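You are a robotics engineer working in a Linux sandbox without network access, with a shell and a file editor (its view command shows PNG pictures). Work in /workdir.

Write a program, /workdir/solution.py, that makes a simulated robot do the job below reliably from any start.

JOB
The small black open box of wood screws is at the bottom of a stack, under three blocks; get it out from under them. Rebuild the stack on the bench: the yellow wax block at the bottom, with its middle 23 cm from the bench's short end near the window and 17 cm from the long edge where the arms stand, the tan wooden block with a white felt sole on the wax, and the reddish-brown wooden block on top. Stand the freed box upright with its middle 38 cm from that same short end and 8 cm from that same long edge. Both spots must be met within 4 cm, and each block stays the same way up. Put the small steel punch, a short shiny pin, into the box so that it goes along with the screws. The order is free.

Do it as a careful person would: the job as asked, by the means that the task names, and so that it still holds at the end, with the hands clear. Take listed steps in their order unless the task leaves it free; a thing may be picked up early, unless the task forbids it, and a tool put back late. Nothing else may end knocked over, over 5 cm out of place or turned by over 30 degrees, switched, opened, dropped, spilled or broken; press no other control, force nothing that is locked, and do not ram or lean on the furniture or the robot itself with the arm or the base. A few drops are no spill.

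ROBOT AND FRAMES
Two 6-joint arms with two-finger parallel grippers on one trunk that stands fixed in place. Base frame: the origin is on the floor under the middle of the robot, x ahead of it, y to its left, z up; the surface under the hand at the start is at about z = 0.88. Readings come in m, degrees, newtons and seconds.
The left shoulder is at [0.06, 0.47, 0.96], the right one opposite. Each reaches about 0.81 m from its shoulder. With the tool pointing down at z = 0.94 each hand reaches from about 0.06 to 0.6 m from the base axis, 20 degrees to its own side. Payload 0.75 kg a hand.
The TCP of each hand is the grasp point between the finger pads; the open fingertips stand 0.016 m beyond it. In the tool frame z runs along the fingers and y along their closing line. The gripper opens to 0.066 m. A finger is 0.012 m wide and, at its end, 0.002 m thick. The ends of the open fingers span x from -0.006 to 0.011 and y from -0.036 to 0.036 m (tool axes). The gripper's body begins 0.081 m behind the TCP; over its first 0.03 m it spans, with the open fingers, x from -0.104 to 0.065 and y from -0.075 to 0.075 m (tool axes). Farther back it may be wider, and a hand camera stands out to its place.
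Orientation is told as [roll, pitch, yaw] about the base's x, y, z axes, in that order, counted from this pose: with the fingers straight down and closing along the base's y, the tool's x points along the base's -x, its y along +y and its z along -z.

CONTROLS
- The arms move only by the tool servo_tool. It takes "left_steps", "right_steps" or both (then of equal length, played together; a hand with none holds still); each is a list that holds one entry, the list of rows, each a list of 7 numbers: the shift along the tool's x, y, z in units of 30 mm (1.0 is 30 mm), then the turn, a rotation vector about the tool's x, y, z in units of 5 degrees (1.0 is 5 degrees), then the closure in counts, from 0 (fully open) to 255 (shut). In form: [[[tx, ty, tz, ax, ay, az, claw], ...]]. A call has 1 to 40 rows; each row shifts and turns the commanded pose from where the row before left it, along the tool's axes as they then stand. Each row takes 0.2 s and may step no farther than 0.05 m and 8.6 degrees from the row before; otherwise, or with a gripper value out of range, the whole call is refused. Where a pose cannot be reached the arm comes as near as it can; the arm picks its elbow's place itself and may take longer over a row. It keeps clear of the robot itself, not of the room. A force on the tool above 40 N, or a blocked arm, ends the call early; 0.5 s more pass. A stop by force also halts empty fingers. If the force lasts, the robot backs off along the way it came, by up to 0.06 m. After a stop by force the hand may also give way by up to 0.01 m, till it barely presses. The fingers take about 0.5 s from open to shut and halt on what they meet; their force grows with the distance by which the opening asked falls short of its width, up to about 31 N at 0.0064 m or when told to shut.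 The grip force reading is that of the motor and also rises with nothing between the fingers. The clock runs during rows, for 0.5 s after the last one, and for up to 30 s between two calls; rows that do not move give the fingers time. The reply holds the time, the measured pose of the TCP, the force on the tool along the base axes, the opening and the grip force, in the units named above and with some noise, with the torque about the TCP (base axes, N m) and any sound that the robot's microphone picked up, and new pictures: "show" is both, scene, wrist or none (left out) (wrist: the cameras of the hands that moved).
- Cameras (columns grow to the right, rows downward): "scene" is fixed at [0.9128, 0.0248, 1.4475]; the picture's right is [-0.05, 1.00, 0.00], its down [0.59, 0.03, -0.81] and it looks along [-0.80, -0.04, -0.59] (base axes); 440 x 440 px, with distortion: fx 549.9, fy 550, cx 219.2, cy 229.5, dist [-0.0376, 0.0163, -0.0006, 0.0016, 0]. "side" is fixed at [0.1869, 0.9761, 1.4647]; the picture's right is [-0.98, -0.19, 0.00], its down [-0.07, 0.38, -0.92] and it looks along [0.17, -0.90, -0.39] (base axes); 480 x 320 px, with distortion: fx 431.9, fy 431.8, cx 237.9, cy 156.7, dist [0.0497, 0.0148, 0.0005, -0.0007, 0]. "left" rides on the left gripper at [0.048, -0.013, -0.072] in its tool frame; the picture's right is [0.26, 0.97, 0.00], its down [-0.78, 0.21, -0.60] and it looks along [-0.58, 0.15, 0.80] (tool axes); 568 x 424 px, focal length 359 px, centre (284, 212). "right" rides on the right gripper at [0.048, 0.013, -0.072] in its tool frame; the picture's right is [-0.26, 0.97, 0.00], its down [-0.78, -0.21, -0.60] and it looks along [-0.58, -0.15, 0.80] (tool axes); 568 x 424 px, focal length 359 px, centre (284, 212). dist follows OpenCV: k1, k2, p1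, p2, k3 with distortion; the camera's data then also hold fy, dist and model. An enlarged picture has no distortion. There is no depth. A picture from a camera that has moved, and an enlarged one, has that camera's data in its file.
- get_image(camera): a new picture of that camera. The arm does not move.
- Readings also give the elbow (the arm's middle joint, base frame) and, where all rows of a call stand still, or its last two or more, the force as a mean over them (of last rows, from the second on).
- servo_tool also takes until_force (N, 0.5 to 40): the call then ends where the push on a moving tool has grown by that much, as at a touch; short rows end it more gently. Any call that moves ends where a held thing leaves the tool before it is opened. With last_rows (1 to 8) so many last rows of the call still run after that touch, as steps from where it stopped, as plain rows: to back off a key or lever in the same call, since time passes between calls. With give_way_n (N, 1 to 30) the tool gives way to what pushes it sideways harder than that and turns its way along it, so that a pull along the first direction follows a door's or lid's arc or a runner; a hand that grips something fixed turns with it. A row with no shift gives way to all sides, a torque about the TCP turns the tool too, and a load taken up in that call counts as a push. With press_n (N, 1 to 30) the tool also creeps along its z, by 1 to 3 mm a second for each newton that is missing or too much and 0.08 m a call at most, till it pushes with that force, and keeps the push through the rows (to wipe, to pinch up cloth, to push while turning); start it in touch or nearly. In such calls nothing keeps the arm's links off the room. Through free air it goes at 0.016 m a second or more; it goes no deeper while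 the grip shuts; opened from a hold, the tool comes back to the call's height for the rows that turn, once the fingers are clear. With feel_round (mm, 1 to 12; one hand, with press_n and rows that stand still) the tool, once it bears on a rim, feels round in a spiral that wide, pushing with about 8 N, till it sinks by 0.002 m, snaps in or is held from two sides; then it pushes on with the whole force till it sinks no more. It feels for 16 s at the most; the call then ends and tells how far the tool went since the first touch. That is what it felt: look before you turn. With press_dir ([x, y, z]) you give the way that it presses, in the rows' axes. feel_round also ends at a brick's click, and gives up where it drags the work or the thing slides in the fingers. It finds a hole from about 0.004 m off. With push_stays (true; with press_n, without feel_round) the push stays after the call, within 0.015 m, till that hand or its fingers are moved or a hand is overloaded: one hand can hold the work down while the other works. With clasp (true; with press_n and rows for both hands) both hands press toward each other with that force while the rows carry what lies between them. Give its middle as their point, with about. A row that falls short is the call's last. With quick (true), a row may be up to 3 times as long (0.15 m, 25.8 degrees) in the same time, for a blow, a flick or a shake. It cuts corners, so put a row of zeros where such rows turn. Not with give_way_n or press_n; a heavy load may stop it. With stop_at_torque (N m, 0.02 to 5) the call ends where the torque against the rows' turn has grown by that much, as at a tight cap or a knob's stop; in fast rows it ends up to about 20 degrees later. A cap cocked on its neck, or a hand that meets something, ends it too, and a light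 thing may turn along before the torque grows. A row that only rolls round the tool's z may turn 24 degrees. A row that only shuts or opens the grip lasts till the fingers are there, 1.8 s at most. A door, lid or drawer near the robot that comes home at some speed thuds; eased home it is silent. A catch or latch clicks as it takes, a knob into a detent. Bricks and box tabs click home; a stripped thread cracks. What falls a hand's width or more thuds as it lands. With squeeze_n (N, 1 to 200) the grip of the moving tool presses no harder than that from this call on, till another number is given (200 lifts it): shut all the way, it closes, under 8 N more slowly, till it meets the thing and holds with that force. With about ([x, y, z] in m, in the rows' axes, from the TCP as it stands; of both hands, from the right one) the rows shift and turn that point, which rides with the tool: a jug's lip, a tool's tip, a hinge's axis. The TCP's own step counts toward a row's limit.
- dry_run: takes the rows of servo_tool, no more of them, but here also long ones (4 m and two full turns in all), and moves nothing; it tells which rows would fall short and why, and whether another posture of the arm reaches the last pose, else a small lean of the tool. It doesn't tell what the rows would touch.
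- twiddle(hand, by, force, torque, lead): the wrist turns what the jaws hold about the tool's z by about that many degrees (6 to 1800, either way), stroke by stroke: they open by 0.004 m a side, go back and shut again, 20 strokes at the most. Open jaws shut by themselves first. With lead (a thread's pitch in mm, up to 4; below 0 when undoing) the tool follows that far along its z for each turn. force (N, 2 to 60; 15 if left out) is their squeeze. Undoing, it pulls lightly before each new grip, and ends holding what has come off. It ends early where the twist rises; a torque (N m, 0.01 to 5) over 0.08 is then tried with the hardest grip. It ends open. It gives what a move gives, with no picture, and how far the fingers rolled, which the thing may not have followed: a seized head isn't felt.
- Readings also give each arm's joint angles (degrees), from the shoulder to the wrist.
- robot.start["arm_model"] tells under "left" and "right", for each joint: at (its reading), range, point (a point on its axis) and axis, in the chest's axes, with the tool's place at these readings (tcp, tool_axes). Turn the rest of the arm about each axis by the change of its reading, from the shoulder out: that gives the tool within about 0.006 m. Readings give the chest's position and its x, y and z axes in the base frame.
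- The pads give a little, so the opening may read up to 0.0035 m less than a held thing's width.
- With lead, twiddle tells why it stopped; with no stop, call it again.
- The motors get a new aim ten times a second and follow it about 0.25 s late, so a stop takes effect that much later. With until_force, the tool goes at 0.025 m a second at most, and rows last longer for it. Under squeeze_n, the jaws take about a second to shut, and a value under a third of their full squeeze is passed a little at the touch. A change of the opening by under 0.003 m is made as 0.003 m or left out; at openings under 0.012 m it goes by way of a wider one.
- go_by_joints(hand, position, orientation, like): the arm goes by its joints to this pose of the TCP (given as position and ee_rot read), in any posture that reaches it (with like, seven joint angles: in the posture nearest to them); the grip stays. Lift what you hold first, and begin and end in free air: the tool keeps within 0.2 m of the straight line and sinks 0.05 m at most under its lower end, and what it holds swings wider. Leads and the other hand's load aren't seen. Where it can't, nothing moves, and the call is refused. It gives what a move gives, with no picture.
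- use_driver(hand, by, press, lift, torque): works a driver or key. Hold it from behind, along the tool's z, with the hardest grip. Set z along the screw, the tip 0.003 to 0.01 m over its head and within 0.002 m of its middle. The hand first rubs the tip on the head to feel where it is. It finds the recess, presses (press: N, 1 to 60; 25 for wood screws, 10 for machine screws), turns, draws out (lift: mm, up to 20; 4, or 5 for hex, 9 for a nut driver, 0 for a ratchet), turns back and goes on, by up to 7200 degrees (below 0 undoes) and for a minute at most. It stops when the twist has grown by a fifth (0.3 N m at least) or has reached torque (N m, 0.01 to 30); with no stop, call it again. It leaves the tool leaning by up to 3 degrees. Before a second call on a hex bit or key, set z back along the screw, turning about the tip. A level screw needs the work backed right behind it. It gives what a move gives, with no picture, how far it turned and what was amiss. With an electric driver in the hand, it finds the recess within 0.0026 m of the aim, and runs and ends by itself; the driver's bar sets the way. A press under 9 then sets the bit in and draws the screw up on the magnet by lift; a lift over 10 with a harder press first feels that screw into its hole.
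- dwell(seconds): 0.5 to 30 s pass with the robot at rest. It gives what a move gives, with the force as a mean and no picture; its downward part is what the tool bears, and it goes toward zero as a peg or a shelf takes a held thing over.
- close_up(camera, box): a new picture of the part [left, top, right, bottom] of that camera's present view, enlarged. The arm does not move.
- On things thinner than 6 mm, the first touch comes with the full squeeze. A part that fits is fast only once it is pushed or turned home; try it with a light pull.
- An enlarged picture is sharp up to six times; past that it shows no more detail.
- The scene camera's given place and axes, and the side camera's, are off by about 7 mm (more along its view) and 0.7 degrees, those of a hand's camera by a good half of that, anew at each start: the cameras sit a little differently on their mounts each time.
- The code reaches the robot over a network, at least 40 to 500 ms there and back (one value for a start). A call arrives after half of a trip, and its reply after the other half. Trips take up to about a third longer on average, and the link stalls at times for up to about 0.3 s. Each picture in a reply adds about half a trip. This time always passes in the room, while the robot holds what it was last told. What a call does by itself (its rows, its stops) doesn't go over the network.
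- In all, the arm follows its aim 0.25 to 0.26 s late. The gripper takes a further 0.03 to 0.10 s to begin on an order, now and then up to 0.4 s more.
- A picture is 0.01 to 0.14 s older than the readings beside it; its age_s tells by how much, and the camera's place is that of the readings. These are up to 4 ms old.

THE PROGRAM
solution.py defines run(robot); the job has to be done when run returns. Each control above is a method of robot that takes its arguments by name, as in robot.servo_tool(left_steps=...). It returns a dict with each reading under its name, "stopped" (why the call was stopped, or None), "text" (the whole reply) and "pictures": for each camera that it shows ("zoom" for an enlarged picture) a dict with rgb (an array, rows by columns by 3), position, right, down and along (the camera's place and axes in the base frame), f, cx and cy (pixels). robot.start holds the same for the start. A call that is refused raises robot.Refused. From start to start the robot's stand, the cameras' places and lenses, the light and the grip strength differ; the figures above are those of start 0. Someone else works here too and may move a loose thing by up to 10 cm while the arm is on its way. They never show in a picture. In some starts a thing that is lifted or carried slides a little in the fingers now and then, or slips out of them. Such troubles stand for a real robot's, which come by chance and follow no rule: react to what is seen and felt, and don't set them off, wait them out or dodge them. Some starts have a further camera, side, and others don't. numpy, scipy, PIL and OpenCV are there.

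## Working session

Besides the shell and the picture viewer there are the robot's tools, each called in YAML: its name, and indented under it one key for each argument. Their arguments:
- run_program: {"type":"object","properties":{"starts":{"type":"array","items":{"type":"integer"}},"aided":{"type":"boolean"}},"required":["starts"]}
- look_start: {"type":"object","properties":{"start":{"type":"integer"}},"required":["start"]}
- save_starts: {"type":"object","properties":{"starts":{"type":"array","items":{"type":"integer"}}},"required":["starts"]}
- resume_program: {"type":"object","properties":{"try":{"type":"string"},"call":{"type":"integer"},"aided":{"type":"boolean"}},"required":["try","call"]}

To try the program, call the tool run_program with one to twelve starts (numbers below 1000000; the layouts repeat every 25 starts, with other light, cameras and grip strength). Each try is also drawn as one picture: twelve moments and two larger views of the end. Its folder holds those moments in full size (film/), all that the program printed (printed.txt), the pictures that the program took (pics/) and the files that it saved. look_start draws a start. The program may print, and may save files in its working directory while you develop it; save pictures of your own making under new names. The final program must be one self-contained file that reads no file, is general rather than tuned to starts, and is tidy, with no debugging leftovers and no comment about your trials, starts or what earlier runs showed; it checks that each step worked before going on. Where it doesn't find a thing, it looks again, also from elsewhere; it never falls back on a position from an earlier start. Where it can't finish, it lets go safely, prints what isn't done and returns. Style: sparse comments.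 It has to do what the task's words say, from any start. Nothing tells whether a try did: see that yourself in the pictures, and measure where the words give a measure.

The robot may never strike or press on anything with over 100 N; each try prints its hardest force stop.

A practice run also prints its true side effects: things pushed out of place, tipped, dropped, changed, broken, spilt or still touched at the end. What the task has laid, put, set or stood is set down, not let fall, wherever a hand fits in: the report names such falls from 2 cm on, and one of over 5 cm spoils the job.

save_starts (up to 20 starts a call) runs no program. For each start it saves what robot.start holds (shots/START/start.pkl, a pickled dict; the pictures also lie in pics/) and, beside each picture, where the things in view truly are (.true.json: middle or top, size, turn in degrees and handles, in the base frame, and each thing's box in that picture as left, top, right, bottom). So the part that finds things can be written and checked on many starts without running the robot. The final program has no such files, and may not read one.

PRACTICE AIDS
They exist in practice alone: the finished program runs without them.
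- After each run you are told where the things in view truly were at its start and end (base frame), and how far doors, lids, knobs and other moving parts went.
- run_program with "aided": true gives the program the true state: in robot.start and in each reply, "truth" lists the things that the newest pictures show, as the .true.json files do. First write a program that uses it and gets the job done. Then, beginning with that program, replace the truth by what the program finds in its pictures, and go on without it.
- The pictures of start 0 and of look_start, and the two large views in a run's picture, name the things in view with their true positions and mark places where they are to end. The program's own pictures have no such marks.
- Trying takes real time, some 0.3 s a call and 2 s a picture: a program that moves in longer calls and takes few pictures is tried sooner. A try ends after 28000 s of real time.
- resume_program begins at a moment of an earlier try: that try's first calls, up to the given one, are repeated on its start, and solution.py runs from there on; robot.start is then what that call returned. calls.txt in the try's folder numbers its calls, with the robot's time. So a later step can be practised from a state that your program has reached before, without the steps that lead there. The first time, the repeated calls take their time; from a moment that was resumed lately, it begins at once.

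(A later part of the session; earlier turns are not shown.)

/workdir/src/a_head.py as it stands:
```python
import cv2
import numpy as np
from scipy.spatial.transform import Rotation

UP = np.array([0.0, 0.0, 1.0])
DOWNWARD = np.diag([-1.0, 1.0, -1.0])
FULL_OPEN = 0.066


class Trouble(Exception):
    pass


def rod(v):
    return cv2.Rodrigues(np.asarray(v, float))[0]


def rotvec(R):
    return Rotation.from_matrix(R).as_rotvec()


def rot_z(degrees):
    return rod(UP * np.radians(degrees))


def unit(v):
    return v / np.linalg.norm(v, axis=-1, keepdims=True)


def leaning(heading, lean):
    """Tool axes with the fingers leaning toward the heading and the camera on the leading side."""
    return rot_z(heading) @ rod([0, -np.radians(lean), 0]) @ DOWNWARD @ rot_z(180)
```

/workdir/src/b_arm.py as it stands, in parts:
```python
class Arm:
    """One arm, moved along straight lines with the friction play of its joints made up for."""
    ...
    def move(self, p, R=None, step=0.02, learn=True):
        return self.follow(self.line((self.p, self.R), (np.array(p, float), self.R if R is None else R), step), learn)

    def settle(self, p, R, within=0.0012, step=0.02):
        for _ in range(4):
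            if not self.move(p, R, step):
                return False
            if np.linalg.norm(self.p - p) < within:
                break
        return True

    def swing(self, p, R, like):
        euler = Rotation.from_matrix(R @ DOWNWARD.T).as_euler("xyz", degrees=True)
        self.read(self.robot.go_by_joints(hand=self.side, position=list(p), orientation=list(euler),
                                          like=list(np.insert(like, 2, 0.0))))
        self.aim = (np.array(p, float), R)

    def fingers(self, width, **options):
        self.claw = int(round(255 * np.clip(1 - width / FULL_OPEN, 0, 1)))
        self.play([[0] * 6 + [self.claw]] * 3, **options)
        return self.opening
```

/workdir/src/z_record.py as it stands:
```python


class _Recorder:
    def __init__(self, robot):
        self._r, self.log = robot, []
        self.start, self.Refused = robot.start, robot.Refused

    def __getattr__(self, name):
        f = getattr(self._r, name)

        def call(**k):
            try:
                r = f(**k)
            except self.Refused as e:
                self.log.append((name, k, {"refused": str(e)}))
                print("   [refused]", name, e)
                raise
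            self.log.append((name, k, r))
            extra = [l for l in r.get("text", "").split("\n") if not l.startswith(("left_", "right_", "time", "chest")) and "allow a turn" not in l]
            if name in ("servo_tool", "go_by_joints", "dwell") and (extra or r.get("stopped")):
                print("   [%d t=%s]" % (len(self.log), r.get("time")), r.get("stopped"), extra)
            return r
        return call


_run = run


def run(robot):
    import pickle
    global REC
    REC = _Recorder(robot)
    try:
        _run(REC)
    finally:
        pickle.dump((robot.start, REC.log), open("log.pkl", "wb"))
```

View /workdir/dev/o2.png

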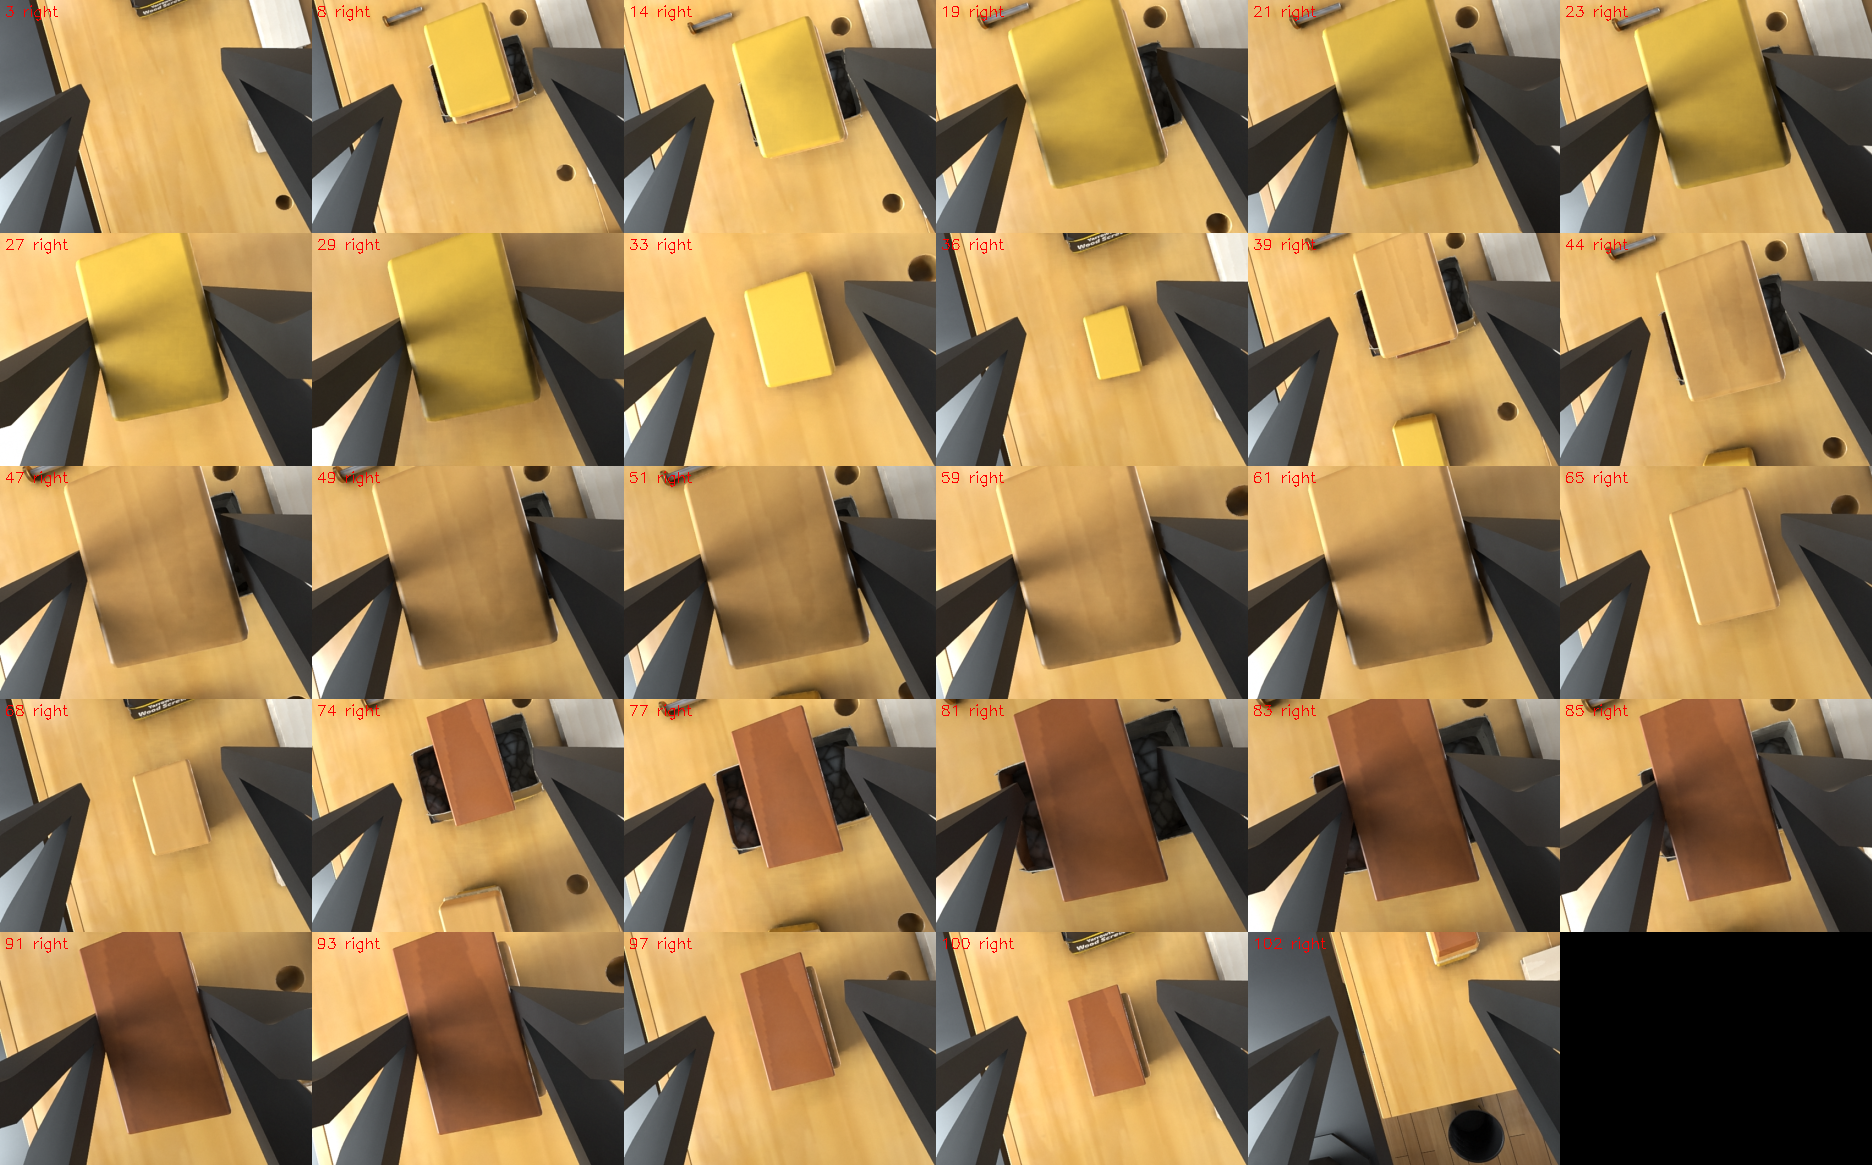

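View /workdir/dev/o.png

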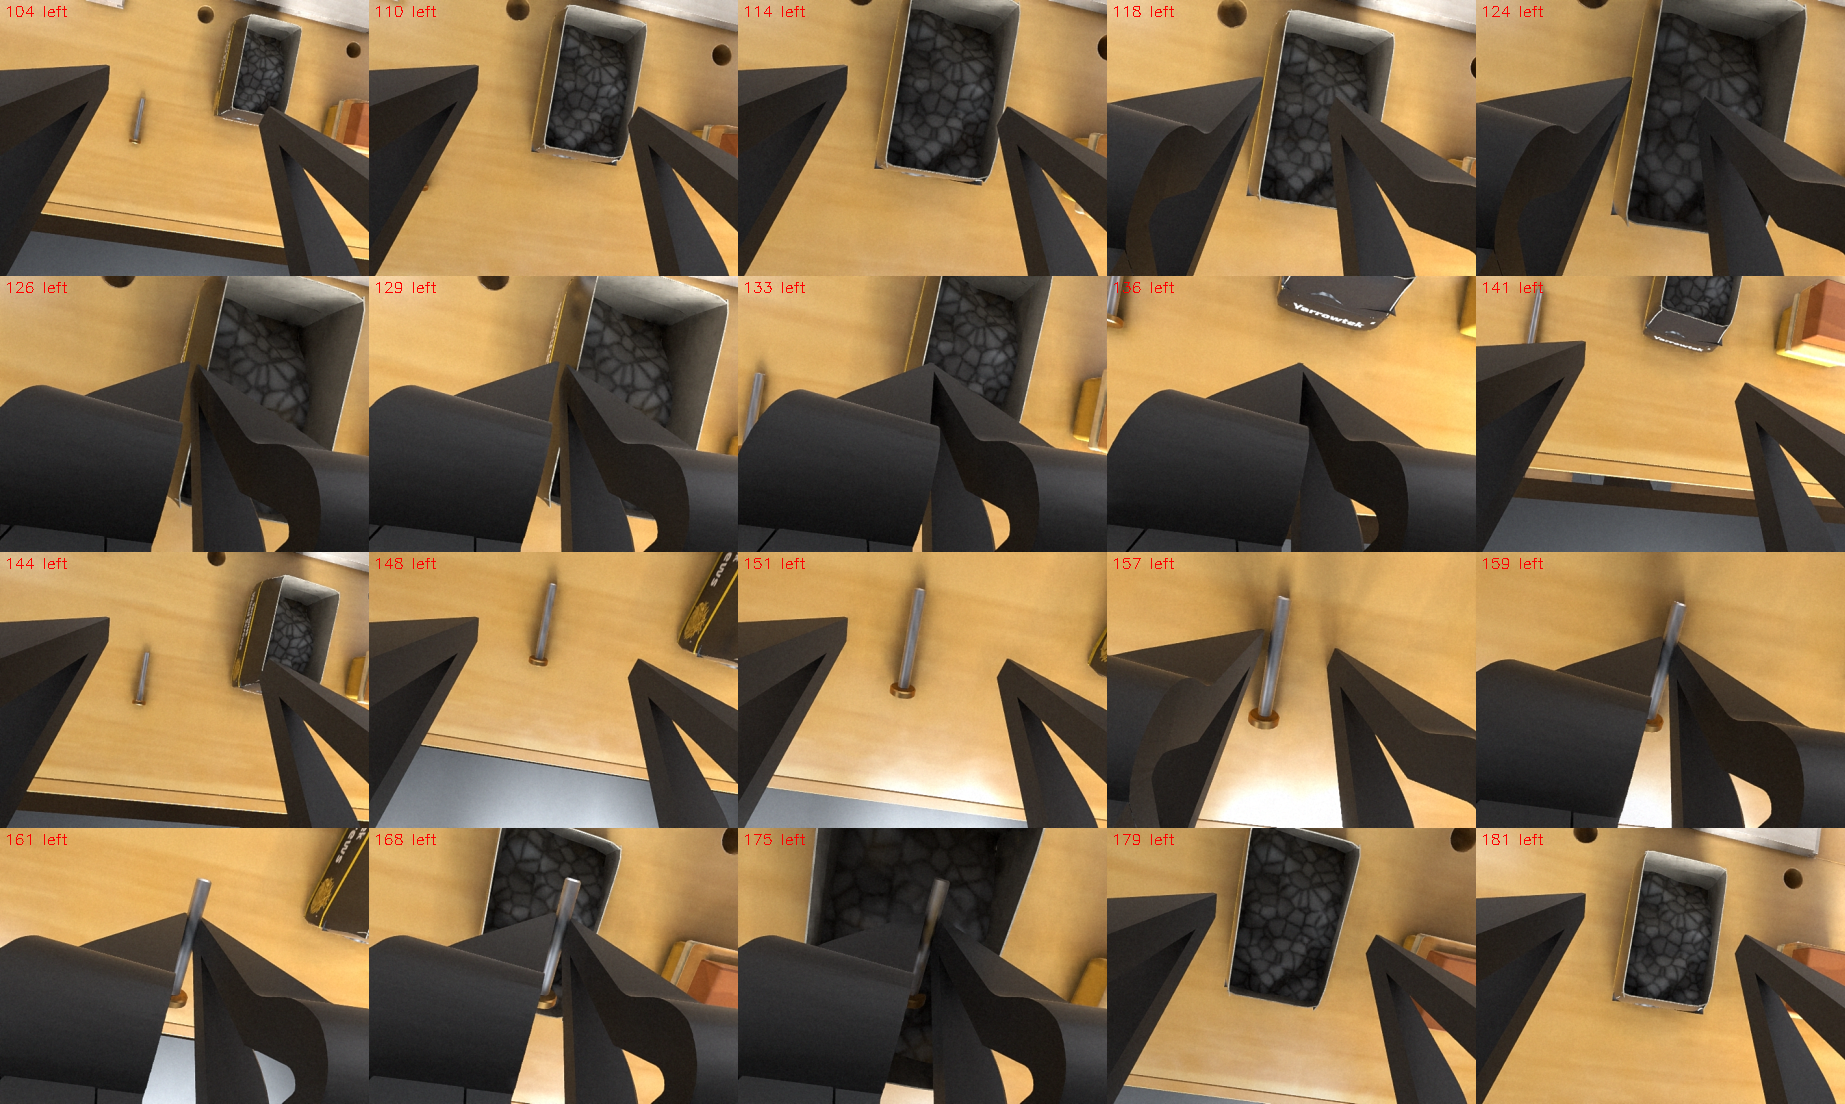

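```bash
cd /workdir; cat > dev/t2.py <<'E'


def run(robot):
    np.set_printoptions(precision=1,suppress=True,linewidth=170)
    T={}
    def truth(r):
        for t in r.get('truth',[]):
            o=T.get(t['name']); T[t['name']]=t
    def show(n): t=T[n]; return f"{n} {t['centre']} yaw {t['yaw']} tilt {t['tilt']}"
    def snap(a,tag,*more,own=True):
        for c in ((a.side,) if own else ())+more:
            r=robot.get_image(camera=c); truth(r)
        print('snap',len(robot.log),tag,a.p*1000,a.opening,a.reply[a.side+'_grip_force'],a.reply[a.side+'_wrist_force'])
    def go(a,p,R,**k): a.settle(np.array(p),R,within=0.0015,**k)
    truth(robot.start)
    b=np.array(T['assembly end']['top']); ex,ey=b[0]-0.35,b[1]-0.64
    goal=np.array([ex+0.17,ey+0.23,0.88])
    a=Arm(robot,'right'); l=Arm(robot,'left')
    l.move([0.30,0.25,1.12])
    R=leaning(90,38)
    a.swing(np.array([ex+0.1,-0.2,1.10]),R,np.array([35,20,70,30,70,120.]))
    snap(a,'high')
    a.move([ex+0.03,ey+0.02,1.0],R); snap(a,'corner')
    a.move([ex+0.12,ey+0.12,0.96],R); snap(a,'fingers')
    a.fingers(0.05); snap(a,'fingers'); a.fingers(0.03); snap(a,'fingers'); a.fingers(0.066)
    a.move([ex+0.15,ey+0.28,1.08],R); snap(a,'survey')
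    z=0.88; off=np.zeros(3)
    for name in('beeswax block','waxing block','cherry block'):
      for attempt in range(2):
        c=np.array(T[name]['centre']); h=T[name]['size'][2]
        g=c+[0,-0.005,-h/2+0.0165+0.005]-off
        a.move([a.p[0],a.p[1],1.04],R)
        a.move(g+[0,-0.015,0.065],R); snap(a,name+' view'); print(show(name))
        if np.linalg.norm(T[name]['centre']-c)>0.005: continue
        go(a,g+[0,-0.005,0.033],R); snap(a,name+' pre')
        go(a,g,R,step=0.008)
        a.fingers(0,squeeze_n=20)
        a.move(g+[0,-0.003,0.02],R,step=0.008); snap(a,name+' lifted'); print(show(name))
        off[0]=T[name]['centre'][0]-a.p[0]
        ok=a.move([goal[0],goal[1]+0.04,g[2]+0.02],R)
        t=np.array([goal[0],goal[1]-0.005,z+0.0215])
        ok=ok and a.move(t+[0,0,0.025],R); snap(a,name+' over','scene'); print(show(name))
        if ok: a.move(t+[0,0,-0.003],R,step=0.005,learn=False)
        a.fingers(0.066); a.move(a.p+[0,-0.005,0.06],R,step=0.01); snap(a,name+' left'); print(show(name))
        if ok: break
      z+=h
    a.move([0.33,-0.25,1.10],R)
    c=np.array(T['box of wood screws']['centre'])
    R=leaning(-20,32)
    l.swing(np.array([c[0]-0.08,c[1]+0.12,1.06]),R,np.array([55,20,70,-20,80,-120.])); snap(l,'lhigh'); print(show('centre punch'))
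    l.move([c[0]-0.08,c[1]+0.17,0.97],R); snap(l,'fingers')
    l.fingers(0.05); snap(l,'fingers'); l.fingers(0.03); snap(l,'fingers'); l.fingers(0.066)
    R=leaning(0,32)
    l.move([c[0]-0.03,c[1]+0.04,1.0],R); snap(l,'boxview')
    t0=np.array([ex+0.08,ey+0.38,0.906])
    for attempt in range(2):
        c=np.array(T['box of wood screws']['centre'])
        g=c+[-0.005,0.033,0.026-0.008]
        l.move(g+[0,0,0.04],R); snap(l,'boxpre')
        l.fingers(0.03)
        go(l,g,R,step=0.006)
        l.fingers(0,squeeze_n=200); snap(l,'boxclosed')
        l.move(g+[0,0,0.025],R,step=0.006,learn=False); snap(l,'boxlift');print(show('box of wood screws'))
        t=t0+g-c
        ok=l.move(t+[0,0,0.025],R,step=0.012,learn=False); snap(l,'boxover');print(show('box of wood screws'))
        if ok: l.move(t+[0,0,-0.004],R,step=0.005,learn=False)
        l.fingers(0.03); l.move(l.p+[0,0,0.07],R,step=0.01); l.fingers(0.066); snap(l,'boxleft','scene');print(show('box of wood screws'))
        if ok: break
    pu=T['centre punch']; print(pu); c=np.array(pu['centre'])
    hd=(pu['yaw']+90+90)%180-90
    R=leaning(hd,12)
    g=np.array([c[0],c[1],0.88+0.017])
    l.move(g+[0,0,0.09],R); snap(l,'punchview')
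    go(l,g+[0,0,0.025],R); snap(l,'punchpre')
    l.fingers(0.03)
    l.move(g+[0,0,-0.004],R,step=0.004,learn=False); print((l.p-g)*1000,l.reply['left_wrist_force'])
    l.fingers(0,squeeze_n=20)
    l.move(g+[0,0,0.075],R,step=0.01); snap(l,'punchlift'); print(show('centre punch'))
    c=np.array(T['box of wood screws']['centre']); R=leaning(0,15)
    go(l,[c[0],c[1],0.97],R)
    for z in(0.92,0.91,0.905,0.90,0.895,0.89):
        l.move([c[0],c[1],z],R,step=0.004,learn=False); print(z,l.p*1000,l.reply['left_wrist_force'])
    l.fingers(0.02); l.move([c[0],c[1],0.98],R,step=0.01); l.fingers(0.066); snap(l,'punchleft'); print(show('centre punch'))
    l.move([0.30,0.2,1.1])
E
cat src/a_head.py src/b_arm.py dev/t2.py src/z_record.py > solution.py
```

```text
(no output)
```

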